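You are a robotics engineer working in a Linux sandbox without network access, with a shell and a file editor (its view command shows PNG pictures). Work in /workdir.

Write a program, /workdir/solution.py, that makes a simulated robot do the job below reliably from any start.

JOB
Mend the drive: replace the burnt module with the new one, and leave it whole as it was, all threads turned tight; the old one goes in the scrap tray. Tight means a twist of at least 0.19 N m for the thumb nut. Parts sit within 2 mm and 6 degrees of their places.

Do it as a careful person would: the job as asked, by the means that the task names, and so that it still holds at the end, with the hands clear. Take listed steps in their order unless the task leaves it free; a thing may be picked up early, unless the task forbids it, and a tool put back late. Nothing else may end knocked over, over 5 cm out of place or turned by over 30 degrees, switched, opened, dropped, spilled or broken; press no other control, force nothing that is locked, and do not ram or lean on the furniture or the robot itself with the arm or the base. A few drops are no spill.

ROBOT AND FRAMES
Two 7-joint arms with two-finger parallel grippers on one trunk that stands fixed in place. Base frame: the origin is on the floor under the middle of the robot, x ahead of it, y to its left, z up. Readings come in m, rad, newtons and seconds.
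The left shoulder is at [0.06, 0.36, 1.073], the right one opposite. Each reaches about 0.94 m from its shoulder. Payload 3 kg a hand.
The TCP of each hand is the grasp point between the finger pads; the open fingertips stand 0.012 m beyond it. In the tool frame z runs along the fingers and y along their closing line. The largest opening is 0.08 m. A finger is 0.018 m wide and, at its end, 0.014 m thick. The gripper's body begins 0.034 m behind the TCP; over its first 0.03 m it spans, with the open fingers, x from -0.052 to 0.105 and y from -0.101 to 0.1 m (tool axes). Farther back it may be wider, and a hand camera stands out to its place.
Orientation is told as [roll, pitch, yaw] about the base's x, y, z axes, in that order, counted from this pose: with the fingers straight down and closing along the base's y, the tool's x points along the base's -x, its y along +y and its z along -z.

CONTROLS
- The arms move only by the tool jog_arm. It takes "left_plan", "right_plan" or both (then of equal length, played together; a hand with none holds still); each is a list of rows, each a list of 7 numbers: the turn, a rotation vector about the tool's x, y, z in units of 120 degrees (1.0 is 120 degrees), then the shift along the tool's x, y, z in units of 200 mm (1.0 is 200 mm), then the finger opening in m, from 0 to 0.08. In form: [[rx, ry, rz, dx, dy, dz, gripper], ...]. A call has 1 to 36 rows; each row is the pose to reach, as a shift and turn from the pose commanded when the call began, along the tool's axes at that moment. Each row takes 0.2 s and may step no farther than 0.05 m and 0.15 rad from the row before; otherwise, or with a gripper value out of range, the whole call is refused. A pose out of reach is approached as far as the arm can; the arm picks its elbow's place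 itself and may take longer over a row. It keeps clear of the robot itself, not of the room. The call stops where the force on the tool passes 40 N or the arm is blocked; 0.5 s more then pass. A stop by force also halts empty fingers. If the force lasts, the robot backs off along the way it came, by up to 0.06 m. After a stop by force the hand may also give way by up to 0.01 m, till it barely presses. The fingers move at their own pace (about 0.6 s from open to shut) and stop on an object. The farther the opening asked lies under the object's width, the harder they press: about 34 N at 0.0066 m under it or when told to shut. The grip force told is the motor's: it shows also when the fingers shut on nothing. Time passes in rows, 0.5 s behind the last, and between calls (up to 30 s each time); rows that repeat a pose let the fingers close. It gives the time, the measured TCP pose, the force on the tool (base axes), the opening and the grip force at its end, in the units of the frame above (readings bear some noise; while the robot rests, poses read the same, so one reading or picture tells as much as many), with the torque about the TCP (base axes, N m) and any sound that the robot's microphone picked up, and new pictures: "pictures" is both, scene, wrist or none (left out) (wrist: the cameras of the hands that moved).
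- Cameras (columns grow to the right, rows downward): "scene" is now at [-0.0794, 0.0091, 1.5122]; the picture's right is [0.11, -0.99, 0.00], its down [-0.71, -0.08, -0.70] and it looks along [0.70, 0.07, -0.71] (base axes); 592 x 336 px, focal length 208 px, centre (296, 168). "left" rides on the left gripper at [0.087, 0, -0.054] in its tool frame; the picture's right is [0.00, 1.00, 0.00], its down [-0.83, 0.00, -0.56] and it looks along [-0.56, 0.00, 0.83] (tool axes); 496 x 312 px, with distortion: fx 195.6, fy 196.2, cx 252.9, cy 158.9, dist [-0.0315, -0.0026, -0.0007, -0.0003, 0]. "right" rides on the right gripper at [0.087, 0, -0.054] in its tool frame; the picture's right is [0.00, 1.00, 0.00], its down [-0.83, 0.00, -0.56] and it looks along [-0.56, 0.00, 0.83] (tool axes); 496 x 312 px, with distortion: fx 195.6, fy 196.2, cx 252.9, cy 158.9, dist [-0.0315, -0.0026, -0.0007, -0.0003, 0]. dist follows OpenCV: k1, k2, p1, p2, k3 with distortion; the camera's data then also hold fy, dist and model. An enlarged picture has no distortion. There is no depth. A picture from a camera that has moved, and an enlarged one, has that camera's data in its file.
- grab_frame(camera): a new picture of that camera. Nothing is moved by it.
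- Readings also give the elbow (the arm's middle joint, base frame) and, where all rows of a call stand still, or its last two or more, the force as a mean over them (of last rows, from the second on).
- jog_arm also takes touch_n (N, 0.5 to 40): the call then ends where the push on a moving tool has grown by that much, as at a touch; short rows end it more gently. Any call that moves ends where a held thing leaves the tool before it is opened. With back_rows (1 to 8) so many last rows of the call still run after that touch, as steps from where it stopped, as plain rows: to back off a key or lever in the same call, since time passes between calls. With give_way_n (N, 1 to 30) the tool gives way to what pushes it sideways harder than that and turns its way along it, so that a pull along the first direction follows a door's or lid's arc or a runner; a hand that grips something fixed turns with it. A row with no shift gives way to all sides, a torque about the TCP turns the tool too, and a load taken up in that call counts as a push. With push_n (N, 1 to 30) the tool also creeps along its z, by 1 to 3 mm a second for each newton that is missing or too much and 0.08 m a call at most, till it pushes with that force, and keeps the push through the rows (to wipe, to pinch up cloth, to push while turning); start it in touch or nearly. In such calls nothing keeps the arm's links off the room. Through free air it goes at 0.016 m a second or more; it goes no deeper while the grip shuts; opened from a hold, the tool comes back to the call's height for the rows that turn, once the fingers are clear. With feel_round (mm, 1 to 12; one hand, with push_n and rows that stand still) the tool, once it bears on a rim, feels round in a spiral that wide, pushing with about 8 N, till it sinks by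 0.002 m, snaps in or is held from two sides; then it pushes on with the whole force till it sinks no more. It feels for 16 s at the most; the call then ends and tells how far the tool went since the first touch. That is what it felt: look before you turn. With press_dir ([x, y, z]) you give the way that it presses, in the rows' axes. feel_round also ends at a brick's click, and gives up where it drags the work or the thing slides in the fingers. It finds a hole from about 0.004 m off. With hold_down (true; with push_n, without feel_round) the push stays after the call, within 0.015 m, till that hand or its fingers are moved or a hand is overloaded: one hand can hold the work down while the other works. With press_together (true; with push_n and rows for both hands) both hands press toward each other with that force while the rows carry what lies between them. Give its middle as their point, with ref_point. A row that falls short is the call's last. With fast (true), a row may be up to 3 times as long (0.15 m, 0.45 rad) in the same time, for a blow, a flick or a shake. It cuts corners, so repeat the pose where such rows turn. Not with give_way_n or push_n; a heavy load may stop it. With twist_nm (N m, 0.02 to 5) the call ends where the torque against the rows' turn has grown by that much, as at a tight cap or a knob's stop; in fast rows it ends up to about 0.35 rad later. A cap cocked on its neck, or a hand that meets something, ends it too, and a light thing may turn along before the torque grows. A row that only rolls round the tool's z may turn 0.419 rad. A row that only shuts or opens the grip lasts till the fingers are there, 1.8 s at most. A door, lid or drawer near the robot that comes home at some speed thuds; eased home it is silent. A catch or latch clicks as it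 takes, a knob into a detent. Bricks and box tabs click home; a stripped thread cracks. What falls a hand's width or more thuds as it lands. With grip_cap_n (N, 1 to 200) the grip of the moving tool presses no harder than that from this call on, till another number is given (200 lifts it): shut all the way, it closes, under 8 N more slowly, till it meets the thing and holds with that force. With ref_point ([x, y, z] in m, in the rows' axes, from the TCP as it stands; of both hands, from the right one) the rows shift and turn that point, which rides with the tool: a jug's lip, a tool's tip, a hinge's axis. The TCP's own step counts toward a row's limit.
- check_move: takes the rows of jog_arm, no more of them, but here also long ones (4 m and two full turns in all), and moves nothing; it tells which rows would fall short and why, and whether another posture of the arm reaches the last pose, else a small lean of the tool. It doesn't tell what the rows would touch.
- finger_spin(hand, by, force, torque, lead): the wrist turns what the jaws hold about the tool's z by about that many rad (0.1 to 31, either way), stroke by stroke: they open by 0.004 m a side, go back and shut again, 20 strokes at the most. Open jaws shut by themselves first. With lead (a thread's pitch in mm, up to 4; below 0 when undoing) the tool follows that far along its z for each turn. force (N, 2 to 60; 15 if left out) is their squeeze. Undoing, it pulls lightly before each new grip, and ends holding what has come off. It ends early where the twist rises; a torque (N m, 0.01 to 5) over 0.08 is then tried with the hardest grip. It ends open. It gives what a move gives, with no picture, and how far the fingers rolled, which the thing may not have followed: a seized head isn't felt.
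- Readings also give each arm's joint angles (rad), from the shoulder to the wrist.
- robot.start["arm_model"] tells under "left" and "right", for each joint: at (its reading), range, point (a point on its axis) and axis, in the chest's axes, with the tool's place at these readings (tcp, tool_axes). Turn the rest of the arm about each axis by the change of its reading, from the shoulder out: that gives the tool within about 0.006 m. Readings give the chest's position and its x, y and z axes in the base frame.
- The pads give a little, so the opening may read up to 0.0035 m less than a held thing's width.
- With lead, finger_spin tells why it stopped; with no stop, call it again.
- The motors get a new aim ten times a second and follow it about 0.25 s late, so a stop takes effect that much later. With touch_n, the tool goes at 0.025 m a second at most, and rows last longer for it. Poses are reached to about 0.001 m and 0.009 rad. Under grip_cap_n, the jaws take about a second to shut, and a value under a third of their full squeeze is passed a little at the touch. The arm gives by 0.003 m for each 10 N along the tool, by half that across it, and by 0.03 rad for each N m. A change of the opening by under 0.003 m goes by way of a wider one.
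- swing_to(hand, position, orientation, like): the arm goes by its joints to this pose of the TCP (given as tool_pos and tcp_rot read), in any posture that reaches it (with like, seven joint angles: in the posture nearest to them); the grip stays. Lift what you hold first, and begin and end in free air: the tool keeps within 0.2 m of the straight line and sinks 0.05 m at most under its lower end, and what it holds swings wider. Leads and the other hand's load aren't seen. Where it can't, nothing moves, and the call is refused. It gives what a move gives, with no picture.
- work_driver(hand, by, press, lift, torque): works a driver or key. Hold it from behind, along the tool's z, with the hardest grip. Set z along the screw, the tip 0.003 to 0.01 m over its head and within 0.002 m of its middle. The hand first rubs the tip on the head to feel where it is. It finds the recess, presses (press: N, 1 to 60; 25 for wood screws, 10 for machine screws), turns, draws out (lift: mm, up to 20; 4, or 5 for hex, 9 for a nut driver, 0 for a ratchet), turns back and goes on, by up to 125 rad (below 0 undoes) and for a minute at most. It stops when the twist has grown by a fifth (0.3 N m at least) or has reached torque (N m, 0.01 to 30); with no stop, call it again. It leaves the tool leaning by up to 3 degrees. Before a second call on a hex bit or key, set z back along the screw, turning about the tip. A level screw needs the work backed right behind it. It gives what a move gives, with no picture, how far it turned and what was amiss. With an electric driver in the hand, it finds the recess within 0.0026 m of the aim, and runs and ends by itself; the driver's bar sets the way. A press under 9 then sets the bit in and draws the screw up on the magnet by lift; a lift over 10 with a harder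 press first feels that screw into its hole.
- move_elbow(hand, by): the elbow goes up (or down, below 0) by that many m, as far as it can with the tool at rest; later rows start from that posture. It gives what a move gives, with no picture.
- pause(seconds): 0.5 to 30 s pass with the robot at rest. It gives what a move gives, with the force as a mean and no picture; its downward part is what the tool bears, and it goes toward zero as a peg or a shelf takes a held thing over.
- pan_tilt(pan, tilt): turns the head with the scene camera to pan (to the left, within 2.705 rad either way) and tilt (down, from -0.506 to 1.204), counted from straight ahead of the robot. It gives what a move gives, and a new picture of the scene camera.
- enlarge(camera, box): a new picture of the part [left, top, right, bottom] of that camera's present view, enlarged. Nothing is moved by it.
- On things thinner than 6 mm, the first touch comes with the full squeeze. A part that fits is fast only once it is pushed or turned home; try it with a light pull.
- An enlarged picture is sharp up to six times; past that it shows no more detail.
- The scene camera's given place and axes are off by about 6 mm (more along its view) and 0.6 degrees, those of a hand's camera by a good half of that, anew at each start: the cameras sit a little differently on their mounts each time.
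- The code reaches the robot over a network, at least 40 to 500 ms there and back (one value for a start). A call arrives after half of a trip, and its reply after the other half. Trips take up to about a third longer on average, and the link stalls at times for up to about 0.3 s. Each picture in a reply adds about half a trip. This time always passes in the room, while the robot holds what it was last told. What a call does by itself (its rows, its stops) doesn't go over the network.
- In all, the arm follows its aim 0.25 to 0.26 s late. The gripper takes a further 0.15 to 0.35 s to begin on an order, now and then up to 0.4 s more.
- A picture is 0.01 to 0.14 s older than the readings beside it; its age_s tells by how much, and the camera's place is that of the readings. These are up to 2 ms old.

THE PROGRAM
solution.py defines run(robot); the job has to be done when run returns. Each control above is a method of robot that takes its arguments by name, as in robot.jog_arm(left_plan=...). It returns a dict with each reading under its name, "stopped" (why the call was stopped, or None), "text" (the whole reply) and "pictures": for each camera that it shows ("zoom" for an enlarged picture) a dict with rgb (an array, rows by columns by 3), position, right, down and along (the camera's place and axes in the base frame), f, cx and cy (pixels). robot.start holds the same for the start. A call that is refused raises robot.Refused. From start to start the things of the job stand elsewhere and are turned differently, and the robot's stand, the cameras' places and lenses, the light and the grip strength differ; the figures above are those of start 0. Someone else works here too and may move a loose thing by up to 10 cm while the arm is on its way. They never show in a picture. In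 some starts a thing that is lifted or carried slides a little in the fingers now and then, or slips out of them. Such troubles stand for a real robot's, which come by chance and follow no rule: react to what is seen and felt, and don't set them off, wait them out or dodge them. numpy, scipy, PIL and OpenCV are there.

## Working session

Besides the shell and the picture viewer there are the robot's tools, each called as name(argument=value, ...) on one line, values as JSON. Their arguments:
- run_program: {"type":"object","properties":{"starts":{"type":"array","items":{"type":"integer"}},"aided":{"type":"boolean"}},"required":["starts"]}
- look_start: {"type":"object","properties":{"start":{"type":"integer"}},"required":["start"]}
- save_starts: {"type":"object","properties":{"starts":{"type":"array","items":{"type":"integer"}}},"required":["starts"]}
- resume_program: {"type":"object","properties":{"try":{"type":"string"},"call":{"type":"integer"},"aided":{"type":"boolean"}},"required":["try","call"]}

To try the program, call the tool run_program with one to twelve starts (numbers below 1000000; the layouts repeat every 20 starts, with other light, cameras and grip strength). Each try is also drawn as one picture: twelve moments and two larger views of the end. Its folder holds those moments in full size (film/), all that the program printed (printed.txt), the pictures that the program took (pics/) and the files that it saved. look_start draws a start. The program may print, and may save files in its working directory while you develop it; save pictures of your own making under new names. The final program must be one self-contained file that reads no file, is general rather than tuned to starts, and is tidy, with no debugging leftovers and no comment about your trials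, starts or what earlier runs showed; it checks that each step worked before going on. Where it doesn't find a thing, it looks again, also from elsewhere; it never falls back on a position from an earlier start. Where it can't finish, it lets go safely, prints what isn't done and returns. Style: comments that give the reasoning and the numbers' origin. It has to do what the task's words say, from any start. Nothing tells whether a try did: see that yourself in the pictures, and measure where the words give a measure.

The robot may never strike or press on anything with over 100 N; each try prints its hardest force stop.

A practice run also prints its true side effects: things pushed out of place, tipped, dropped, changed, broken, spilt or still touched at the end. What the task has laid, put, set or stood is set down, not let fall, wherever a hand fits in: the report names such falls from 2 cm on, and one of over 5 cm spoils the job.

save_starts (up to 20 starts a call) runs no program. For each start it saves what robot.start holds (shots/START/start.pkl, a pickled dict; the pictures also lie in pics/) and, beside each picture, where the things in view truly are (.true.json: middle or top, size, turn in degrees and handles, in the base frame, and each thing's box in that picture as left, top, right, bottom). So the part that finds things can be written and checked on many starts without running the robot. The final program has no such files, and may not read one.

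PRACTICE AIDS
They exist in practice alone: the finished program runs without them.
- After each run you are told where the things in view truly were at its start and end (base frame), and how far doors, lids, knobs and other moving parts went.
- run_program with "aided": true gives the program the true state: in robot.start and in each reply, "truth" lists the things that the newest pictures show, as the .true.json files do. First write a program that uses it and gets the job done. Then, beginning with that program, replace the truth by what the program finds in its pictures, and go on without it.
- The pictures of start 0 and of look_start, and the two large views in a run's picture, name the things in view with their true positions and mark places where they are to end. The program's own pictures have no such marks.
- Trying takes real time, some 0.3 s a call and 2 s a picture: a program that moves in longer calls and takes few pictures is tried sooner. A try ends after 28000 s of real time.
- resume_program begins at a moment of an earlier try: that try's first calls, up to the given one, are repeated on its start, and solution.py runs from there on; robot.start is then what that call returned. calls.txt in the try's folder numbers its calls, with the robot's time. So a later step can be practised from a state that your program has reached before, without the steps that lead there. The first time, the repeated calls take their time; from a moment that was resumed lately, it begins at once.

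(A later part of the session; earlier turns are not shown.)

```bash
cd /workdir; cat src/a_geom.py src/b_shapes.py
```

```text
"""Mend the motor drive with the left arm.

Order of work: both thumb nuts off, guard, fan and heat sink lifted from the studs and set aside,
the burnt module into the scrap tray, the new one into the socket, the stack back on, both nuts tight.

Everything is found by fitting the things' edges to pictures of the hand's camera. That camera is first
calibrated on the drive, since it sits some mm off its told place and the holes leave only 0.5 mm.
"""
from collections import namedtuple
from functools import lru_cache

import cv2
import numpy as np
from scipy.spatial.transform import Rotation

MM = 0.001
DEG = np.pi / 180
UP = np.array([0.0, 0.0, 1.0])
BENCH = 0.740  # height of the mat, as the fingertips touch it


# ---------------------------------------------------------------- frames (4 x 4 matrices)

def frame(position=(0, 0, 0), axes=None):
    pose = np.eye(4)
    pose[:3, 3] = position
    if axes is not None:
        pose[:3, :3] = axes
    return pose


def turn(rotvec):
    return frame(axes=Rotation.from_rotvec(rotvec).as_matrix())


def standing(position, yaw):
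    return frame(position) @ turn(UP * yaw)


def raised(pose, by):
    return frame(UP * by) @ pose


def carry(pose, points):
    return np.asarray(points) @ pose[:3, :3].T + pose[:3, 3]


def inv(pose):
    return frame(-pose[:3, :3].T @ pose[:3, 3], pose[:3, :3].T)


def rotvec_of(pose):
    return Rotation.from_matrix(pose[:3, :3]).as_rotvec()


def yaw_of(pose):
    """The heading, taken from the y axis so that it also holds for a leaning tool."""
    return np.arctan2(-pose[0, 1], pose[1, 1])


def tilt_of(pose):
    return np.arccos(np.clip(pose[2, 2], -1, 1))


def wrap(angle, period=2 * np.pi):
    return (angle + period / 2) % period - period / 2


def length(vectors):
    return np.linalg.norm(vectors, axis=-1)


def apart(first, second):
    """Distance and angle between two poses."""
    return length(first[:3, 3] - second[:3, 3]), length(rotvec_of(inv(first) @ second))


def grid(xs, ys, zs):
    return np.stack(np.meshgrid(xs, ys, zs, indexing="ij"), -1).reshape(-1, 3)


def spread(reach, step):
    """Even steps from -reach to reach, with zero among them."""
    count = int(round(reach / step))
    return np.arange(-count, count + 1) * step


# ---------------------------------------------------------------- shapes

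class Shape:
    """A rigid thing as blocks and posts, with the edges that a camera sees on it.

    It is described in mm from the middle of its foot, and kept in m.
    """

    def __init__(self, step=1.5):
        self.step = step  # spacing of the points along an edge
        self.solids = np.zeros((0, 7))  # middle, half size, 1 for a post
        self.points = np.zeros((0, 3))
        self.tangents = np.zeros((0, 3))

    def edge(self, points, tangents):
        self.points = np.vstack([self.points, points * MM])
        self.tangents = np.vstack([self.tangents, np.broadcast_to(tangents, points.shape)])

    def line(self, start, end):
        start, run = np.array(start, float), np.subtract(end, start)
        count = int(length(run) / self.step)
        if count > 1:  # the corners are left out, as they are rounded
            self.edge(start + np.outer(np.arange(1, count) / count, run), run / length(run))

    def rect(self, x, y, z, dx, dy, corner=0.0):
        for side in (-0.5, 0.5):
            self.line((x - dx / 2 + corner, y + side * dy, z), (x + dx / 2 - corner, y + side * dy, z))
            self.line((x + side * dx, y - dy / 2 + corner, z), (x + side * dx, y + dy / 2 - corner, z))

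    def ring(self, x, y, z, diameter):
        angle = np.linspace(0, 2 * np.pi, max(12, int(np.pi * diameter / self.step)), False)
        out = np.stack([np.cos(angle), np.sin(angle), 0 * angle], 1)
        self.edge((x, y, z) + out * diameter / 2, np.cross(UP, out))

    def solid(self, x, y, low, high, dx, dy, is_post=0):
        row = np.array([x, y, (low + high) / 2, dx / 2, dy / 2, (high - low) / 2]) * MM
        self.solids = np.vstack([self.solids, [*row, is_post]])

    def block(self, x, y, low, high, dx, dy, rounding=0.0):
        self.solid(x, y, low, high, dx, dy)
        self.rect(x, y, low + rounding, dx, dy)
        self.rect(x, y, high, dx, dy)
        for cx, cy, _ in grid([x - dx / 2, x + dx / 2], [y - dy / 2, y + dy / 2], [0]):
            self.line((cx, cy, low), (cx, cy, high))

    def post(self, x, y, low, high, diameter):
        self.solid(x, y, low, high, diameter, diameter, 1)
        self.ring(x, y, low, diameter)
        self.ring(x, y, high, diameter)

    def walls(self, low, high, dx, dy, thickness):
        for side in (-0.5, 0.5):
            self.solid(side * (dx - thickness), 0, low, high, thickness, dy)
            self.solid(0, side * (dy - thickness), low, high, dx, thickness)

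    def hulls(self, pose):
        """For each solid, points in the base frame that enclose it."""
        angle = np.arange(12) * np.pi / 6
        circles = np.vstack([np.stack([np.cos(angle), np.sin(angle), 0 * angle + z], 1) for z in (-1, 1)])
        cube = grid([-1, 1], [-1, 1], [-1, 1])
        return [carry(pose, solid[:3] + solid[3:6] * (circles if solid[6] else cube)) for solid in self.solids]

    def outline(self, pose, eye):
        """Edge points and their directions in the base frame, with the posts' sides as seen from eye."""
        points, tangents = [self.points], [self.tangents]
        local_eye = carry(inv(pose), eye)
        for x, y, z, radius, _, half, _ in self.solids[self.solids[:, 6] > 0]:
            towards = local_eye[:2] - (x, y)
            aside = np.arccos(min(1.0, radius / length(towards)))
            heights = z + spread(half, self.step * MM)[1:-1]
            for angle in np.arctan2(towards[1], towards[0]) + np.array([-aside, aside]):
                points.append(grid([x + radius * np.cos(angle)], [y + radius * np.sin(angle)], heights))
                tangents.append(np.tile(UP, (len(heights), 1)))
        return carry(pose, np.vstack(points)), np.vstack(tangents) @ pose[:3, :3].T

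    def lowest(self, pose):
        return min(hull[:, 2].min() for hull in self.hulls(pose))

    def highest(self, pose):
        return max(hull[:, 2].max() for hull in self.hulls(pose))

    def hides(self, pose, points, eye, margin=-0.3 * MM):
        """Which of the points the thing hides from eye. It is taken a little smaller, lest it hide its own edges."""
        start = carry(inv(pose), points)[:, None]
        run = carry(inv(pose), eye) - start
        run = np.where(np.abs(run) < 1e-9, 1e-9, run)
        start = start - self.solids[:, :3]
        half = self.solids[:, 3:6] + margin
        first, second = (-half - start) / run, (half - start) / run
        enter, leave = np.minimum(first, second).max(-1), np.maximum(first, second).min(-1)
        square = (run[..., :2] ** 2).sum(-1)
        middle = -(start[..., :2] * run[..., :2]).sum(-1) / square
        chord = middle ** 2 - ((start[..., :2] ** 2).sum(-1) - half[:, 0] ** 2) / square
        chord = np.where(self.solids[:, 6] > 0, np.sign(chord) * np.sqrt(np.abs(chord)), np.inf)
        enter, leave = np.maximum(enter, middle - chord), np.minimum(leave, middle + chord)
        return (np.minimum(leave, 1) > np.maximum(enter, 0)).any(1)


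# All sizes below were measured in close pictures of the parts, from several sides.
STUD_X = 36  # the two studs stand this far from the drive's middle
STUD_TOP = 93.5
BOARD_TOP = 20


def drive_shape():
    shape = Shape(2.5)
    shape.block(0, 0, 0, 17.3, 150, 110)
    shape.solid(0, 0, 17, BOARD_TOP, 142, 102)
    shape.rect(0, 0, BOARD_TOP, 142, 102)
    shape.step = 1.5
    for side in (-1, 1):
        shape.post(STUD_X * side, 0, BOARD_TOP, STUD_TOP - 0.7, 6)  # the tip is chamfered
        shape.post(61, 34.2 * side, BOARD_TOP, 37.1, 13.7)  # capacitor
        shape.ring(61, 34.2 * side, 37.1, 9.9)
    shape.walls(BOARD_TOP, 23.8, 47.3, 39.3, 2)  # socket
    for z in (BOARD_TOP, 23.8):
        shape.rect(0, 0, z, 47.3, 39.3)
        shape.rect(0, 0, z, 43.3, 35.3)
    shape.block(-63.3, 24.8, BOARD_TOP, 32.2, 11.7, 40.5)  # terminal block
    for screw in (-1.5, -0.5, 0.5, 1.5):
        shape.ring(-63.3, 24.8 + screw * 10.1, 32.2, 4.6)
    return shape


def module_shape():
    shape = Shape()
    shape.block(0, 0, 0, 12.4, 39.5, 31.7, 0.3)  # 40 x 32, less its rounded edges
    shape.block(0, 0, 12.4, 14, 34, 26)
    return shape


def layer_shape(height, dx=50, dy=50):
    """A square layer of the stack with its two lugs."""
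    shape = Shape()
    shape.block(0, 0, 0, height, dx, dy)
    for side in (-1, 1):
        shape.post(STUD_X * side, 0, 0, height, 16)
        shape.solid(27 * side, 0, 0, height, 8, 12)
        for z in (0, height):
            shape.ring(STUD_X * side, 0, z, 6.7)
    return shape


def sink_shape():
    shape = layer_shape(24, dx=51)
    shape.step = 4
    for fin in range(-4, 5):
        for side in (-0.5, 0.5):
            shape.line((5 * fin + side, -25, 24), (5 * fin + side, 25, 24))
    return shape


def fan_shape():
    shape = layer_shape(15)
    for z in (0, 15):
        shape.ring(0, 0, z, 47.1)
    shape.ring(0, 0, 14.8, 19.2)
    return shape


def guard_shape():
    shape = layer_shape(10, 50.3, 50.3)
    for z in (0, 10):
        shape.rect(0, 0, z, 44, 44)
    shape.step = 4
    for bar in range(-3, 4):
        for side in (-1.05, 1.05):
            shape.line((-22, 6 * bar + side, 10), (22, 6 * bar + side, 10))
    return shape


def nut_shape():
    shape = Shape()
    shape.post(0, 0, 5.4, 15, 26)
    shape.post(0, 0, 0, 5.4, 13)
    for z in (0, 15):
        shape.ring(0, 0, z, 6.4)
    return shape


def tray_shape():
    shape = Shape(3)
    shape.solid(0, 0, 0, 4, 108, 88)
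    shape.walls(2, 24.5, 110, 90, 2.4)
    for z, inset in ((1.5, 1), (24.5, 0), (24.5, 2.3), (4, 2.8)):  # rounded foot, rim, and floor
        shape.rect(0, 0, z, 110 - 2 * inset, 90 - 2 * inset, corner=7)
    return shape


def plate_shape():
    shape = Shape(2.5)
    shape.block(0, 0, 0, 8, 69.5, 59.5, 0.5)
    return shape


def fingers_shape(gap):
    """The fingers and their links in the tool's frame, as they hide things from the camera."""
    shape = Shape()
    for side in (-1, 1):
        shape.solid(0, side * (gap / MM / 2 + 7.5), -8, 12.5, 18, 14)
        shape.solid(0, side * (gap / MM / 2 + 19), -36, -6, 22, 24)
    return shape


@lru_cache(maxsize=16)
def hand_cloud(gap):
    """Points on the underside of the whole hand, in the tool's frame."""
    inner = gap / MM / 2
    fingers = grid(spread(9, 3), inner + np.linspace(0, 14, 6), [12, 4, -4, -12])
    links = np.vstack([grid(spread(9, 3), [inner + 14 + out], [-out]) for out in range(2, 34, 3)])
    body = grid(spread(20, 4), np.arange(0, 102, 4), [-34.5])
    back_box = grid(np.arange(-52, -20, 4), np.arange(0, 17, 4), [-45])
    camera = grid(np.arange(21, 106, 4), np.arange(0, 25, 4), [-49])
    wrist = grid(spread(56, 8), np.arange(0, 57, 8), [-110, -180, -250])
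    half = np.vstack([fingers, links, body, back_box, camera, wrist]) * MM
    return np.vstack([half, half * (1, -1, 1)])
```

```bash
cd /workdir; cat src/c_eye.py src/d_hand.py
```

```text
# ---------------------------------------------------------------- pictures

MAT_RGB = np.array([115, 170, 140])  # the mat in even light; it is the white balance's reference
FAINT_EDGE = 0.03  # an edge this strong counts half; the cameras' grain stays well under it

# Hue (degrees), saturation and value ranges in a balanced picture.
COLOURS = {
    "green": ((105, 185), (0.12, 0.5), (0.2, 9)),
    "yellow": ((36, 68), (0.4, 1), (0.25, 9)),
    "blue": ((200, 255), (0.3, 1), (0.15, 9)),
    "red": ((-15, 13), (0.45, 1), (0.25, 9)),
    "copper": ((13, 36), (0.45, 1), (0.42, 9)),
    "pink": ((-40, 15), (0.08, 0.42), (0.5, 9)),
    "pale": ((0, 360), (0, 0.17), (0.3, 9)),
    "dark": ((0, 360), (0, 1), (0, 0.38)),
}


def sample(image, pixels, how=cv2.INTER_LINEAR):
    """The image's values at a table (rows x columns x 2) of pixel places; 0 outside."""
    return cv2.remap(image, np.float32(pixels), None, how)


def hull_mask(size, outlines):
    """A picture of the given (width, height) that is 1 within the hull of each set of pixels."""
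    mask = np.zeros(size[::-1], np.uint8)
    for pixels in outlines:
        cv2.fillConvexPoly(mask, cv2.convexHull(np.int32(np.round(pixels))), 1)
    return mask


class Camera:
    """A camera's geometry; mount is the true camera's pose in the told camera's frame."""

    def __init__(self, picture, mount):
        axes = np.column_stack([picture["right"], picture["down"], picture["along"]])
        self.told = frame(picture["position"], Rotation.from_matrix(axes).as_matrix())
        self.mount = mount
        self.focal = np.array([picture["f"], picture.get("fy", picture["f"])])
        self.centre = np.array([picture["cx"], picture["cy"]]) - 0.5  # told from the picture's corner
        self.dist = picture.get("dist", np.zeros(5))
        self.size = np.array(picture["rgb"].shape[1::-1])

    @property
    def pose(self):
        return self.told @ self.mount

    @property
    def eye(self):
        return self.pose[:3, 3]

    def project(self, points):
        local = carry(inv(self.pose), points)
        depth = np.maximum(local[..., 2], 0.01)
        x, y = local[..., 0] / depth, local[..., 1] / depth
        k1, k2, p1, p2, _ = self.dist
        r2 = np.minimum(x * x + y * y, 3.5)  # the lens's formula folds back beyond the picture
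        radial = 1 + k1 * r2 + k2 * r2 * r2
        bent = np.stack([x * radial + 2 * p1 * x * y + p2 * (r2 + 2 * x * x),
                         y * radial + 2 * p2 * x * y + p1 * (r2 + 2 * y * y)], -1)
        return self.centre + self.focal * bent

    def scale(self, points):
        """Pixels per m at these points."""
        return self.focal[0] / np.maximum(carry(inv(self.pose), points)[..., 2], 0.01)

    def normals(self, points, tangents):
        along = self.project(points + tangents * 1e-4) - self.project(points)
        return along[:, ::-1] * (1, -1) / (length(along)[:, None] + 1e-12)


class View(Camera):
    """A picture with its camera."""

    def __init__(self, picture, mount, balance=1.0):
        super().__init__(picture, mount)
        self.rgb = np.float32(picture["rgb"] * balance / 255)
        self.hsv = cv2.cvtColor(cv2.GaussianBlur(self.rgb, (0, 0), 0.7), cv2.COLOR_RGB2HSV)
        self.hand = []  # (shape, pose) of the fingers and of what they hold
        self.others = []  # the same for all else that may stand in the way
        # The structure tensor tells how strong an edge of any given direction is. The root
        # lifts the faint edges on the black parts.
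        smooth = cv2.GaussianBlur(np.sqrt(self.rgb / self.rgb.mean() + 0.02), (0, 0), 0.7)
        gx, gy = (cv2.Scharr(smooth, cv2.CV_32F, *way) / 32 for way in ((1, 0), (0, 1)))
        self.tensor = np.dstack([(gx * gx - gy * gy).sum(2), (2 * gx * gy).sum(2)])

    def coloured(self, *names):
        """A picture that is 1 where one of these colours is."""
        hue, saturation, value = np.moveaxis(self.hsv, 2, 0)
        found = np.zeros(hue.shape, bool)
        for (h0, h1), (s0, s1), (v0, v1) in (COLOURS[name] for name in names):
            found |= (((hue - h0) % 360 <= h1 - h0) & (s0 <= saturation) & (saturation <= s1)
                      & (v0 <= value) & (value <= v1))
        return np.float32(found)

    def unhidden(self, bodies=()):
        """A picture that is 0 where the hand or one of the bodies is, else 1."""
        outlines = [self.project(hull) for shape, pose in [*bodies, *self.hand] for hull in shape.hulls(pose)]
        return np.float32(1 - hull_mask(self.size, outlines))

    def shows(self, points, bodies=()):
        pixels = self.project(points)
        seen = ((pixels > 3) & (pixels < self.size - 4)).all(-1)
        for shape, pose in [*bodies, *self.hand, *self.others]:
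            seen[seen] = ~shape.hides(pose, points[seen], self.eye)
        return seen

    def edges(self, bodies):
        """The points of the bodies' edges that the picture should show, their directions and their weights.

        Points that fall together in the picture share one weight, or a face seen edge-on would count most.
        """
        parts = [shape.outline(pose, self.eye) for shape, pose in bodies]
        points, tangents = (np.vstack(part) for part in zip(*parts))
        seen = self.shows(points, bodies)
        cells = self.project(points[seen]) // max(1.5, 1.5 * MM * self.scale(points.mean(0)))
        _, cell, crowd = np.unique(cells @ (1, 10000), return_inverse=True, return_counts=True)
        return points[seen], tangents[seen], 1 / crowd[cell]

    def nearest_edges(self, points, normals, slack):
        """For each point: pixels along its normal to the likeliest edge, and how well that fits (0 to 1)."""
        sigma = np.maximum(slack * self.scale(points), 0.7)[:, None]
        steps = spread(min(2.5 * sigma.max() + 1, 40), 0.5)
        across = sample(self.tensor, self.project(points)[:, None] + steps[:, None] * normals[:, None])
        nx, ny = normals.T[..., None]
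        energy = np.maximum(across[..., 0] * (nx * nx - ny * ny) + across[..., 1] * 2 * nx * ny, 0)
        before, here, after = energy[:, :-4], energy[:, 2:-2], energy[:, 4:]
        peak = (here > energy[:, 1:-3]) & (here >= energy[:, 3:-1])
        between = (after - before) / (2 * (2 * here - before - after) + 1e-12)
        offset = steps[2:-2] + np.clip(between, -0.5, 0.5)
        fit = peak * here / (here + FAINT_EDGE ** 2) * np.exp(-0.5 * (offset / sigma) ** 2)
        best = np.arange(len(points)), fit.argmax(1)
        return offset[best], fit[best]

    def edge_maps(self, blur):
        """For eight directions of the normal: how near each pixel is to such an edge."""
        maps = []
        for angle in np.arange(8) * np.pi / 4:
            energy = np.maximum(self.tensor @ np.float32([np.cos(angle), np.sin(angle)]) - 0.5 * length(self.tensor), 0)
            near = cv2.dilate(energy / (energy + FAINT_EDGE ** 2), np.ones((2 * int(blur / 2) + 1,) * 2))
            near = cv2.GaussianBlur(near, (0, 0), blur / 2)
            maps.append(near - 0.5 * cv2.blur(near, (int(8 * blur) + 3,) * 2))  # clutter counts less
        return np.pad(maps, ((0, 0), (1, 1), (1, 1)))


# ---------------------------------------------------------------- fitting shapes to pictures

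Fit = namedtuple("Fit", "share count pose")  # the share of so many edge points that the pictures bear out
NO_FIT = Fit(0.0, 1e9, np.eye(4))


def evidence(fit):
    """How far a fit stands out from chance, which bears out a fifth of any edges."""
    return (fit.share - 0.2) * np.sqrt(fit.count)


def placed(parts, pose):
    return [(shape, pose @ where) for shape, where in parts]


def scan(views, parts, poses, shifts, step, keep):
    """Try each pose at each shift, step apart. Returns the best few poses that differ from each other."""
    charts = [view.edge_maps(max(1.0, 0.6 * step * view.scale(poses[0][:3, 3]))) for view in views]
    tries = []
    for pose in poses:
        scores, count = np.zeros(len(shifts)), 0.0
        for view, maps in zip(views, charts):
            points, tangents, weights = view.edges(placed(parts, pose))
            if len(points) >= 20:
                some = np.linspace(0, len(points) - 1, min(len(points), 60 + 100 // len(views))).astype(int)
                nx, ny = view.normals(points[some], tangents[some]).T
                way = np.round(np.arctan2(ny, nx) * 8 / np.pi).astype(int) % 8
                pixels = np.clip(view.project(points[some] + shifts[:, None]) + 1.5, 0, view.size + 1).astype(int)
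                scores += np.average(maps[way, pixels[..., 1], pixels[..., 0]], 1, weights[some]) * weights.sum()
                count += weights.sum()
        if count:
            tries += [((scores[k] - 0.1 * count) / np.sqrt(count), pose, shifts[k]) for k in np.argsort(-scores)[:8]]
    best = []
    for _, pose, shift in sorted(tries, key=lambda entry: -entry[0]):
        if all(np.any(np.array(apart(frame(shift) @ pose, other)) > (1.5 * step, 12 * DEG)) for other in best):
            best.append(frame(shift) @ pose)
            if len(best) == keep:
                break
    return best


def twist_rows(points, pulls, about):
    """How far small turns and shifts of the frame about move the points along the pulls."""
    return np.hstack([np.cross(points - about[:3, 3], pulls) @ about[:3, :3], pulls @ about[:3, :3]])


def nudged(pose, twist):
    return pose @ frame(twist[3:]) @ turn(twist[:3])


def refine(views, parts, pose, freedom, axes=None, slack=1.5 * MM, mount_freedom=np.zeros(6)):
    """Slide the parts, (shape, place in pose) each, onto the pictures' edges by Gauss-Newton steps.

    freedom is the expected error of pose: three turns and three shifts, in the given axes or else the
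    base's. With mount_freedom the camera's mount is fitted too. Edges are first sought within slack, in
    the end within 0.3 mm.
    """
    about = frame(pose[:3, 3], None if axes is None else axes[:3, :3])
    place = inv(about) @ pose
    prior = np.concatenate([freedom, mount_freedom])
    total = np.zeros(12)
    for slack in np.geomspace(slack, 0.3 * MM, 2 + int(2 * np.log(slack / (0.3 * MM)))):
        edges = [(view, *view.edges(placed(parts, about @ place))) for view in views]
        edges = [(view, carry(inv(about), points), tangents @ about[:3, :3], weights)
                 for view, points, tangents, weights in edges if len(points) >= 20]
        if not edges:
            return NO_FIT
        for _ in range(3):
            rows, offsets, fits = [], [], []
            for view, points, tangents, weights in edges:
                points = carry(about, points)
                pixels, scale = view.project(points), view.scale(points)
                normals = view.normals(points, tangents @ about[:3, :3].T)
                offset, fit = view.nearest_edges(points, normals, slack)
                pulls = np.stack([((view.project(points + 1e-5 * axis) - pixels) * normals).sum(1)
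                                  for axis in np.eye(3)], 1) / (1e-5 * scale[:, None])
                rows.append(np.hstack([twist_rows(points, pulls, about), -twist_rows(points, pulls, view.pose)]))
                offsets.append(offset / scale)
                fits.append(fit * weights)
            rows, offsets, fits = np.vstack(rows) * prior, np.concatenate(offsets), np.concatenate(fits)
            weighted = rows.T * fits / (1.5 * slack) ** 2
            step = np.linalg.solve(weighted @ rows + np.eye(12), weighted @ offsets - total)
            total += step
            about = nudged(about, (step * prior)[:6])
            for view in views:
                view.mount = nudged(view.mount, (step * prior)[6:])
    count = sum(weights.sum() for *_, weights in edges)
    return Fit(fits.sum() / (count + 10), count, about @ place)


# ---------------------------------------------------------------- the hand

WIDE = 0.08
SHOULDER, SHOULDER_HEIGHT = np.array([0.06, 0.36]), 1.073
REACH = 0.78  # with the fingers down the left arm is stretched at 0.805 m from its shoulder
WRIST_MIDDLE = -0.75  # the last joint runs from -3.65 to 2.08 rad
WRIST_PLAY = 2.35  # a stroke from -3.1 to 1.6 rad is six of the nut's eight flats
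FINGERS_DOWN = turn((0, np.pi, 0))
HOUSING = grid(spread(0.07, 0.007), spread(0.07, 0.007), [-0.07])  # it reaches some 0.095 m from the wrist's middle


class Trouble(Exception):
    """A step went wrong; it may be tried again."""


def tool(position, yaw, lean=0.0, slope=0.0):
    """A tool pose with the fingers down. The camera trails the heading; lean tips the hand towards it.

    slope is that of the closing line.
    """
    return standing(position, yaw) @ turn((slope, 0, 0)) @ FINGERS_DOWN @ turn((0, -lean, 0))


def backed(pose, back, up):
    """The tool pose drawn back, level, to its camera's side, and raised."""
    yaw = yaw_of(pose)
    return frame((-back * np.cos(yaw), -back * np.sin(yaw), up)) @ pose


def bearing(position):
    """The heading at which the last joint reads zero; it was read off the arm at several places."""
    return np.arctan2(position[1] - SHOULDER[1], position[0] - SHOULDER[0]) - 0.06


def wrist_of(pose):
    return WRIST_MIDDLE + wrap(yaw_of(pose) - bearing(pose[:3, 3]) - WRIST_MIDDLE)


def wrist_middle(pose):
    """By the arm's model it lies 0.207 m behind the TCP, and from there 0.088 m aside, towards the shoulder."""
    aside = carry(inv(pose), (*SHOULDER, SHOULDER_HEIGHT))[:2]
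    return carry(pose, (*(0.088 * aside / length(aside)), -0.207))


def stretch_of(pose):
    """How far the arm is stretched, told as the reach of an upright hand."""
    return length(wrist_middle(pose) - (*SHOULDER, SHOULDER_HEIGHT)) + 0.088


def underside(pose, cloud):
    """A cloud of points that rides on the tool, with those under the wrist's housing, in the base frame."""
    return np.vstack([carry(pose, cloud), wrist_middle(pose) + HOUSING])


def within_reach(position):
    out = np.array(position[:2]) - SHOULDER
    return np.array([*(SHOULDER + out * min(1, REACH / length(out))), position[2]])


class Hand:
    """One arm's moves and readings."""

    def __init__(self, robot, side):
        self.robot, self.side, self.opening = robot, side, WIDE
        self.read(robot.start)

    def read(self, reply):
        axes = Rotation.from_euler("xyz", reply[self.side + "_tcp_rot"]).as_matrix()
        self.pose = frame(reply[self.side + "_tool_pos"], axes) @ FINGERS_DOWN
        self.gap = reply[self.side + "_finger_gap"]
        self.wrist = reply[self.side + "_joint angles"][6]
        self.twist = reply[self.side + "_torque"][2]  # what a nut sets against being tightened

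    def play(self, rows, **options):
        """Run rows of (turn in rad, shift in m, opening). Returns why they were stopped, if so."""
        plan = [[float(value) for value in (*np.divide(spin, 120 * DEG), *np.divide(shift, 0.2), opening)]
                for spin, shift, opening in rows]
        reply = self.robot.jog_arm(**{self.side + "_plan": plan}, **options)
        self.read(reply)
        self.opening = rows[-1][2]
        return reply["stopped"]

    def way(self, path, step, angle):
        """Poses from the present one (left out) through those of the path, at most step and angle apart."""
        poses, wrist = [], self.wrist - WRIST_MIDDLE
        for start, end in zip((self.pose, *path), path):
            swing = wrap(yaw_of(end) - yaw_of(start))
            wrist += swing + bearing(start[:3, 3]) - bearing(end[:3, 3])
            if abs(swing) > 0.5:  # the long way round, if the last joint's range asks for it
                swing, wrist = swing + wrap(wrist) - wrist, wrap(wrist)
            first, last = (turn(-UP * yaw_of(pose)) @ frame(axes=pose[:3, :3]) for pose in (start, end))
            tip, shift = rotvec_of(inv(first) @ last), end[:3, 3] - start[:3, 3]
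            count = int(np.ceil(max(length(shift) / step, np.hypot(swing, length(tip)) / angle, 1)))
            poses += [standing(start[:3, 3] + share * shift, yaw_of(start) + share * swing) @ first @ turn(share * tip)
                      for share in np.arange(1, count + 1) / count]
        return poses

    def move(self, *path, opening=None, step=0.04, **options):
        """Go through the poses, counting from the measured pose. Returns why it was stopped, if so."""
        opening = self.opening if opening is None else opening
        poses = self.way(path, step, 0.12)
        while poses:
            rows = []
            while poses and len(rows) < 36 and (not rows or length(rows[-1][0]) < 2.8):
                aim = poses.pop(0)
                ahead = inv(self.pose) @ aim
                rows.append((rotvec_of(ahead), ahead[:3, 3], opening))
            stopped = self.play(rows, **options)
            distance, angle = apart(self.pose, aim)
            if stopped or distance > 0.009 or angle > 0.1:
                return stopped or "the pose is out of reach"
            poses = poses and self.way(poses[:1], step, 0.12) + poses[1:]
        return None

    def straighten(self):
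        """At a joint's end the arm swings its elbow out and stays so, but the headings count on a high elbow."""
        if tilt_of(self.pose) > 155 * DEG and abs(wrap(self.wrist - wrist_of(self.pose))) > 0.4:
            self.read(self.robot.move_elbow(hand=self.side, by=0.3))

    def grip(self, opening, **options):
        return self.play([((0, 0, 0), (0, 0, 0), opening)], **options)

    def advance(self, way):
        """Along the fingers, counted from the commanded pose: against something firm that makes a push."""
        return self.play([((0, 0, 0), UP * way, self.opening)])

    def roll(self, angle, opening, pitch=0.0, step=0.41, **options):
        """Set the fingers, then roll about them (clockwise from above), following a thread of that pitch."""
        count = max(1, int(np.ceil(abs(angle) / step)))
        angles = np.linspace(0, angle, count + 1)[0 if opening != self.opening else 1:]
        return self.play([(UP * part, UP * part * pitch / (2 * np.pi), opening) for part in angles], **options)
```

```bash
cd /workdir; cat src/e_bench.py; sed -n 1,180p src/f_look.py
```

```text
# ---------------------------------------------------------------- the things and the bench

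class Thing:
    """Something of the job. Its pose is kept relative to its carrier: the drive, the tray, the hand or none."""

    def __init__(self, name, shape, size, colours, symmetry=2):
        self.name, self.shape, self.size = name, shape, np.array(size) * MM
        self.colours = self.top_colours = colours
        self.symmetry = symmetry  # how often it looks the same in a full turn; 0 if it is round
        self.carrier, self.local, self.lost = None, None, False

    @property
    def pose(self):
        return self.local if self.carrier is None else self.carrier.pose @ self.local

    @property
    def middle(self):
        return carry(self.pose, UP * self.size[2] / 2)

    def put(self, pose, carrier=None):
        self.carrier, self.lost = carrier, False
        self.local = pose if carrier is None else inv(carrier.pose) @ pose

    def lose(self):
        self.put(self.pose)
        self.lost = True

    def filling(self, step):
        """Points all through its box, in its own frame."""
        xs, ys, zs = (np.linspace(-side / 2, side / 2, 2 + int(side / step)) for side in self.size)
        return grid(xs, ys, zs + self.size[2] / 2)

    @lru_cache(maxsize=1000)
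    def laid(self, heading, angle):
        """Its pose when tipped by angle about a level axis of its own (in degrees), resting on the origin."""
        tipped = turn(np.array([np.cos(heading * DEG), np.sin(heading * DEG), 0]) * angle * DEG) @ frame(-UP * self.size[2] / 2)
        return raised(tipped, -self.shape.lowest(tipped))


class Part(Thing):
    """A thing that the hand takes. seat is its place in the drive, grips are tool poses in its own frame.

    The pads hold it by its core: length and width, and lower and upper end, in mm.
    """

    def __init__(self, name, shape, size, colours, seat, grips, core, symmetry=2):
        super().__init__(name, shape, size, colours, symmetry)
        self.seat, self.grips, self.core = seat, grips, np.array(core) * MM
        self.width, self.is_scrap = self.core[0], False  # scrap may lie upside down

    def loose_grips(self):
        """Grips for it however it lies: (tool pose in its frame, width between the pads, area held in m2)."""
        pad = grid(spread(8 * MM, 2 * MM), [0], np.arange(-5, 12, 2) * MM)
        dx, dy, low, high = self.core
        holds = []  # a frame between two faces with y across them, the faces' size, and their distance
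        for quarter in np.arange(0, 4, 1 if self.symmetry else 0.25):
            face, width = ((dy, dx) if quarter % 2 else (dx, dy)) if self.symmetry else (dx / 2, dx)
            holds.append((standing(UP * (low + high) / 2, quarter * np.pi / 2), (face, high - low), width))
        for side in (-1, 1):  # by top and foot, for one that stands on its side next to something
            holds.append((frame(UP * self.size[2] / 2) @ turn((side * np.pi / 2, 0, 0)),
                          (dx, dy) if self.symmetry else (dx / 2, dx / 2), self.size[2]))
        for middle, face, width in holds:
            half, slope = np.array(face) / 2, np.arcsin((self.pose @ middle)[2, 1])
            if abs(slope) > 20 * DEG:
                continue
            for lean in np.array([-55, -50, -40, -25, -10, 0, 10, 20, 30, 35]) * DEG:
                axes = (inv(self.pose @ middle) @ tool((0, 0, 0), yaw_of(self.pose @ middle), lean, slope))[:3, :3]
                for bite in grid(spread(half[0] + 4 * MM, 4 * MM), [0], spread(half[1] + 4 * MM, 2 * MM)):
                    grip = frame(bite, axes) @ frame((0, 0, -8 * MM))
                    area = np.all(np.abs(carry(grip, pad)[:, ::2]) < half, 1).sum() * (2 * MM) ** 2
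                    if area > 45 * MM ** 2:
                        yield middle @ grip, width, area

    def rest(self, grip):
        """How it is best set down from a grip: (cost, its pose as it touches z = 0, its pose once it has settled).

        The hand leans by some 80 degrees in all before it meets the bench, and a part tips the last 10 by
        itself. So it gets a quarter turn nearer to upright each time. Each quarter that is left costs 1.
        """
        if abs(grip[2, 1]) > 0.7:  # held by top and foot, it can only go onto a side again
            ways = [(line, 1) for line in range(0, 360, 90 if self.symmetry else 15)]
        else:  # tipped about the closing line
            ways = [(round(yaw_of(grip) / DEG) + 90, quarters) for quarters in (0, 1, -1, 2)]
        options = []
        for line, quarters in ways:
            settled = self.laid(line, 90 * quarters)
            left = 0 if quarters == 2 and self.is_scrap else abs(quarters)
            left += 3 * (np.abs(settled[2, :3]) @ self.size > 0.06)  # a layer can't stand on its lug
            for short in (0, -5, 5, -10, 10):
                touching = self.laid(line, 90 * quarters + short)
                pose = touching @ grip
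                scrape = max(0, 1.2 * MM - (hand_cloud(self.width) @ pose[2, :3]).min() - pose[2, 3])
                sags = max(0, 119 * DEG - tilt_of(pose))  # beyond 60 degrees the wrist comes near the bench
                options.append((left + abs(short) / 50 + 2000 * scrape + 20 * sags, touching, settled))
        return min(options, key=lambda option: option[0])


def module(name, colours, sides=()):
    # The studs are in the way of an upright hand. So it takes the module's near end, the fingertips
    # 14 mm from the middle and 7 mm over the foot (the socket is 4 high), and leans away from the studs.
    grips = [backed(tool((0, 0, 6.8 * MM), yaw, 17 * DEG), 14.2 * MM, 0) @ frame((0, 0, -12 * MM))
             for yaw in (np.pi / 2, -np.pi / 2)]
    part = Part(name, module_shape(), (40, 32, 14), colours, frame(UP * BOARD_TOP * MM), grips, (40, 32, 0, 12.4))
    part.colours = colours + sides
    return part


def layer(name, shape, height, colours, foot, grip_height):
    grips = [tool((0, 0, grip_height * MM), yaw) for yaw in (0, np.pi)]
    return Part(name, shape, (88, 50, height), colours, frame(UP * foot * MM), grips, (50, 50, 0, height))


def thumb_nut(name, side):
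    # The fingertips stay 4 mm over the foot, clear of the guard. The rim grips as eight flats; on a tight
    # nut a corner points along the drive.
    grips = [tool((0, 0, 16 * MM), flat * np.pi / 4) for flat in range(8)]
    seat = standing(np.array([STUD_X * side, 0, 83]) * MM, np.pi / 8)
    return Part(name, nut_shape(), (26, 26, 15), ("pale", "dark"), seat, grips, (24.5, 24.5, 5.4, 15), symmetry=0)


class Bench:
    """The bench from above, in cells of 2 mm: where there is free mat, and how high things stand."""

    CELL = 2 * MM
    CORNER = np.array([0.1, -0.6])
    SIZE = (560, 700)

    def __init__(self):
        xs, ys = (corner + np.arange(count) * self.CELL for corner, count in zip(self.CORNER, self.SIZE))
        self.places = np.dstack([*np.meshgrid(xs, ys), np.full(self.SIZE[::-1], BENCH)])
        self.mat, self.top, self.shunned = np.zeros((3, *self.SIZE[::-1]), bool)  # shunned: setting down failed there
        self.strangers = np.zeros(self.SIZE[::-1], np.float32)

    def cells(self, points):
        return (points[..., :2] - self.CORNER) / self.CELL

    def at(self, chart, points):
        column, row = np.moveaxis(np.clip(self.cells(points) + 0.5, 0, np.array(self.SIZE) - 1).astype(int), -1, 0)
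        return chart[row, column]

    def chart(self, view, image, height=0.0):
        """The image laid on a level plane at that height over the bench."""
        return sample(image, view.project(self.places + UP * height))

    def distance(self, region):
        """For each cell of the region, the way to the nearest cell outside it."""
        return cv2.distanceTransform(np.uint8(region), cv2.DIST_L2, 5) * self.CELL

    def see_mat(self, views):
        """The mat is the largest green patch, and the bench top is the rectangle round it."""
        green = np.any([self.chart(view, view.coloured("green")) > 0.7 for view in views], 0)
        count, labels, stats, _ = cv2.connectedComponentsWithStats(
            cv2.morphologyEx(np.uint8(green), cv2.MORPH_OPEN, np.ones((3, 3))))
        if count < 2 or stats[1:, cv2.CC_STAT_AREA].max() * self.CELL ** 2 < 0.03:
            return False
        self.mat = labels == 1 + stats[1:, cv2.CC_STAT_AREA].argmax()
        self.corners = cv2.boxPoints(cv2.minAreaRect(cv2.findNonZero(np.uint8(self.mat))))
        self.top = hull_mask(self.SIZE, [self.corners]) > 0
        return True

    def see_strangers(self, views, bodies):
        """Whatever covers the mat and is none of the bodies gets a height that is on the safe side.

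        Such things (leaflets that lean back, a reel stand) are at most 0.27 m high and rise
        by less than 2 in 1 from 0.04 m at their foot.
        """
        behind, in_sight = np.zeros((2, *self.mat.shape), bool)  # behind a body in some view; plain in some view
        for view in views:
            rays = [hull - view.eye for shape, pose in bodies for hull in shape.hulls(pose)]
            shadows = [self.cells(view.eye + ray * (BENCH - view.eye[2]) / ray[:, 2:]) for ray in rays]
            shadow = cv2.dilate(hull_mask(self.SIZE, shadows), np.ones((9, 9))) > 0
            behind |= shadow
            in_sight |= ~shadow & (self.chart(view, cv2.erode(view.unhidden(), np.ones((25, 25)))) > 0.5)
        covered = np.uint8(self.top & ~self.mat & (in_sight | ~behind))
        large = cv2.morphologyEx(covered, cv2.MORPH_OPEN, np.ones((11, 11)))
        # Grey things mirror the mat in strips, so what lies close round them is taken in.
        covered = cv2.morphologyEx(covered & cv2.dilate(large, np.ones((25, 25))), cv2.MORPH_CLOSE, np.ones((13, 13))) > 0
        self.strangers = np.minimum(0.04 + 2 * self.distance(covered | ~self.top), 0.27) * covered

    def relief(self, bodies, margin):
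        """The height of everything, each thing widened by margin."""
        chart = np.full(self.SIZE[::-1], BENCH, np.float32)
        for hull in sorted((hull for shape, pose in bodies for hull in shape.hulls(pose)), key=lambda h: h[:, 2].max()):
            cv2.fillConvexPoly(chart, cv2.convexHull(np.int32(np.round(self.cells(hull)))), float(hull[:, 2].max()))
        return cv2.dilate(np.maximum(chart, BENCH + self.strangers), np.ones((2 * round(margin / self.CELL) + 1,) * 2))

    def headroom(self, relief, points):
        return (points[:, 2] - self.at(relief, points)).min()


# ---------------------------------------------------------------- knowing where things are

SEEN = 0.42  # true fits bear out over half of a thing's edges, chance fits a third at most
EXPECTED = 0.35  # enough for a fit just where the thing stood; deep shade takes some of the edges
GLIMPSED = 0.3  # enough for a find from afar, which a closer look checks
CONFIRMED = 3.5  # evidence from three close pictures; a nut gives 6 or more, clutter 2
LEVEL = np.array([0, 0, 0.03, 2 * MM, 2 * MM, 0])  # freedom of a thing that stands on a known height
LOOSE = np.array([0.12, 0.12, 0.05, 3 * MM, 3 * MM, 4 * MM])  # of a thing that lies anyhow
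PINCHED = np.array([0.005, 0.05, 0.005, 2 * MM, 0.4 * MM, 2 * MM])  # between the pads, in the tool's axes
MOUNT = np.array([0.006, 0.006, 0.006, 4 * MM, 4 * MM, 5 * MM])  # the hand camera's stated error
SPARE = 0.014  # height kept free under hand and load, which may slide some 5 mm in the fingers

# How a fallen part may be tipped, as (axis, angle): onto a face, or else propped on something.
LYING = [(0, 0), (0, 180), (0, 90), (90, 90)]
LEANING = [(axis, angle) for axis in (0, 90) for angle in range(18, 180, 18) if angle != 90]


class Scene:
    """The things of the job, the looking for them, and moves that keep clear of them."""

    def __init__(self, robot):
        self.robot, self.hand, self.bench = robot, Hand(robot, "left"), Bench()
        self.lens = robot.start["pictures"]["left"]
        self.mount, self.balance, self.offsets = frame(), 1.0, []
        self.grasped = 0.0  # the fingers' gap when they took their load
        self.drive = Thing("drive", drive_shape(), (150, 110, 20), ("blue", "yellow"), symmetry=1)
        self.tray = Thing("scrap tray", tray_shape(), (110, 90, 25), ("red",))
        self.plate = Thing("spares plate", plate_shape(), (70, 60, 8), ("pink", "copper"))
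        self.burnt, self.new = module("burnt module", ("dark",)), module("new module", ("copper",), ("pale",))
        self.burnt.is_scrap = True
        self.layers = [layer("heat sink", sink_shape(), 24, ("pale", "dark"), 34, 20),
                       layer("fan", fan_shape(), 15, ("dark", "red"), 58, 14.5),
                       layer("finger guard", guard_shape(), 10, ("yellow",), 73, 13.5)]
        self.nuts = [thumb_nut("first nut", 1), thumb_nut("second nut", -1)]
        self.supports = [self.drive, self.tray, self.plate]
        self.parts = [self.burnt, self.new, *self.layers, *self.nuts]
        for part in (self.burnt, *self.layers, *self.nuts):
            part.carrier, part.local = self.drive, part.seat
        self.note_offset(self.lens)

    @property
    def held(self):
        return next((part for part in self.parts if part.carrier is self.hand), None)

    def group(self, thing):
        """The thing and what it carries."""
        return [thing] + [part for part in self.parts if part.carrier is thing]

    def bodies(self, but=()):
        """(shape, pose) of what stands on the bench and has been found."""
        return [(thing.shape, thing.pose) for thing in (*self.supports, *self.parts)
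                if thing not in but and thing.carrier is not self.hand and not thing.lost
                and (thing.carrier or thing).local is not None]

    # ------------------------------------------------------------ pictures

    def note_offset(self, picture):
        """The camera's told pose is steadier than the tool's reading, so the tool's pose is taken from it."""
        told = Camera(picture, self.mount).told
        self.offsets.append(inv(self.hand.pose) @ told)
        mean = np.mean(self.offsets, 0)
        self.offset = frame(mean[:3, 3], Rotation.from_matrix(mean[:3, :3]).as_matrix())
        self.hand.pose = told @ inv(self.offset)

    def look(self, points=None):
        """A picture of the hand's camera, enlarged round the points if any are given."""
        if points is None:
            picture = self.robot.grab_frame(camera="left")["pictures"]["left"]
        else:
            camera = Camera(self.lens, self.mount)
            camera.told = self.hand.pose @ self.offset
            pixels = np.clip(camera.project(points), 0, camera.size)
            half = camera.size / 2 * np.clip((np.ptp(pixels, axis=0) / camera.size).max(), 0.25, 1)
            middle = np.clip((pixels.min(0) + pixels.max(0)) / 2, half, camera.size - half)
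            box = [int(round(side)) for side in (*(middle - half), *(middle + half))]
            picture = self.robot.enlarge(camera="left", box=box)["pictures"]["zoom"]
        self.note_offset(picture)
        view = View(picture, self.mount, self.balance)
        view.hand = [(fingers_shape(self.hand.gap), self.hand.pose)]
        if self.held:
            view.hand.append((self.held.shape, self.held.pose))
        return view

    def look_at(self, thing, margin=0.012):
        around = grid([-margin, margin], [-margin, margin], [-margin / 2, margin / 2])
        points = np.vstack([hull for member in self.group(thing) for hull in member.shape.hulls(member.pose)])
        return self.look((points[:, None] + around).reshape(-1, 3))

    # ------------------------------------------------------------ fitting

    def match(self, views, thing, poses, shifts, step, freedom, axes=None, keep=3):
        """The best fit of the thing near any of the poses and shifts."""
        parts = [(member.shape, frame() if member is thing else member.local) for member in self.group(thing)]
        for view in views:
            view.others = self.bodies(but=self.group(thing))
        fits = [refine(views, parts, pose, freedom, axes, slack=max(0.6 * step, 1.5 * MM))
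                for pose in poses[:1] + scan(views, parts, poses, shifts, step, keep)]
        fits = [fit._replace(share=fit.share * max(self.colour_share(view, thing, fit.pose) for view in views))
                for fit in fits]
        return max(fits, key=evidence)

    @staticmethod
    def colour_share(view, thing, pose):
        """1 if the thing's colours cover a good part of it. Glare and mirrored mat may take the rest."""
        points = carry(pose, (thing.filling(thing.size[1] / 8) - UP * thing.size[2]) * (0.8, 0.8, 0.5) + UP * thing.size[2])
        points = points[view.shows(points)]
        if len(points) < 10:
            return 0.0
        return min(1.0, sample(view.coloured(*thing.colours), view.project(points)[None]).mean() / 0.25)

    @staticmethod
    def turned_as_before(thing, pose):
        """Of the poses that look alike, the one nearest to how the thing stood (or to the base's axes)."""
        before = frame() if thing.local is None else thing.pose
        count = thing.symmetry or 360
        return min((pose @ turn(UP * 2 * np.pi * k / count) for k in range(count)), key=lambda p: apart(p, before)[1])

    def spot(self, thing, view=None):
        """Measure a thing that stands about where it is expected. False if it doesn't.

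        A grille or a tray that is shifted still fits half of its edges. So the scan is wide, and it is
        made anew round a fit that lies far out.
        """
        view = view or self.look_at(thing)
        step = 2 * MM
        swings = spread(8 * DEG, min(4 * DEG, 2 * step / thing.size[0])) if thing.symmetry else [0]
        freedom = LEVEL * (1, 1, 0, 1, 1, 1) if not thing.symmetry and tilt_of(thing.pose) < DEG else LEVEL
        shifts = grid(*[spread(0.006 + thing.size[0] / 6, step)] * 2, [0])
        pose = thing.pose
        for _ in range(3):
            poses = [standing(pose[:3, 3], yaw) @ frame(axes=pose[:3, :3]) for yaw in sorted(swings, key=abs)]
            fit = self.match([view], thing, poses, shifts, step, freedom)
            if not fit.share or np.all(np.array(apart(fit.pose, pose)) < (5 * MM, 5 * DEG)):
                break
            pose = fit.pose
        if fit.share < (EXPECTED if apart(fit.pose, thing.pose)[0] < 2.5 * MM else SEEN):
            return False
        thing.put(fit.pose, thing.carrier)
        if len(self.group(thing)) > 1:  # what it carries has some play, so its own edges have the last word
            view.others = self.bodies(but=[thing])
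            own = refine([view], [(thing.shape, frame())], fit.pose, LEVEL, slack=0.6 * MM)
            thing.put(own.pose if own.share else fit.pose)
        return True

    def nut_height(self, nut, view):
        """How high over its seat the nut stands on its stud, or None if it isn't there."""
        seat = self.drive.pose @ nut.seat
        freedom = np.array([0.01, 0.01, 0, 0.2 * MM, 0.2 * MM, 2 * MM])
        fit = self.match([view], nut, [seat], grid([0], [0], np.arange(-2, 12) * MM), MM, freedom)
        if fit.share < SEEN:
            return None
        height = fit.pose[2, 3] - seat[2, 3]
        nut.put(standing(seat[:3, 3] + UP * height, yaw_of(nut.pose)), self.drive)
        return height

    def inspect_load(self):
        """Measure how the load sits in the fingers; it may have slid or swung about the closing line."""
        thing = self.held
        view = self.look_at(thing)
        view.hand = view.hand[:1]
        for swing, slide in ((20 * DEG, 9 * MM), (60 * DEG, 15 * MM)):
            poses = [self.hand.pose @ turn((0, part, 0)) @ thing.local for part in sorted(spread(swing, 4 * DEG), key=abs)]
            shifts = grid(spread(slide, 1.5 * MM), [0], spread(slide, 1.5 * MM)) @ self.hand.pose[:3, :3].T
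            fit = self.match([view], thing, poses, shifts, 1.5 * MM, PINCHED, self.hand.pose, keep=4)
            if fit.share >= SEEN:
                thing.put(fit.pose, self.hand)
                return True
        return False

    # ------------------------------------------------------------ searching

    def likely_places(self, view, thing, colours):
        """Where patches of the thing's colours and size lie, as points on whatever is under them."""
        unhidden, half = view.unhidden(self.bodies(but=self.supports + self.group(thing))), thing.size[2] / 2
        chart = self.bench.chart(view, view.coloured(*colours) * unhidden, half)
        chart *= self.bench.top & (self.bench.strangers == 0)
        side = thing.size[1] / self.bench.CELL
        patch = cv2.GaussianBlur(chart, (0, 0), side / 3) - cv2.GaussianBlur(chart, (0, 0), side)
        rows, columns = np.nonzero((patch == cv2.dilate(patch, np.ones((int(side) | 1,) * 2))) & (patch > 0.06))
        relief = self.bench.relief(self.bodies(but=self.group(thing)) if thing in self.parts else [], 0)
```

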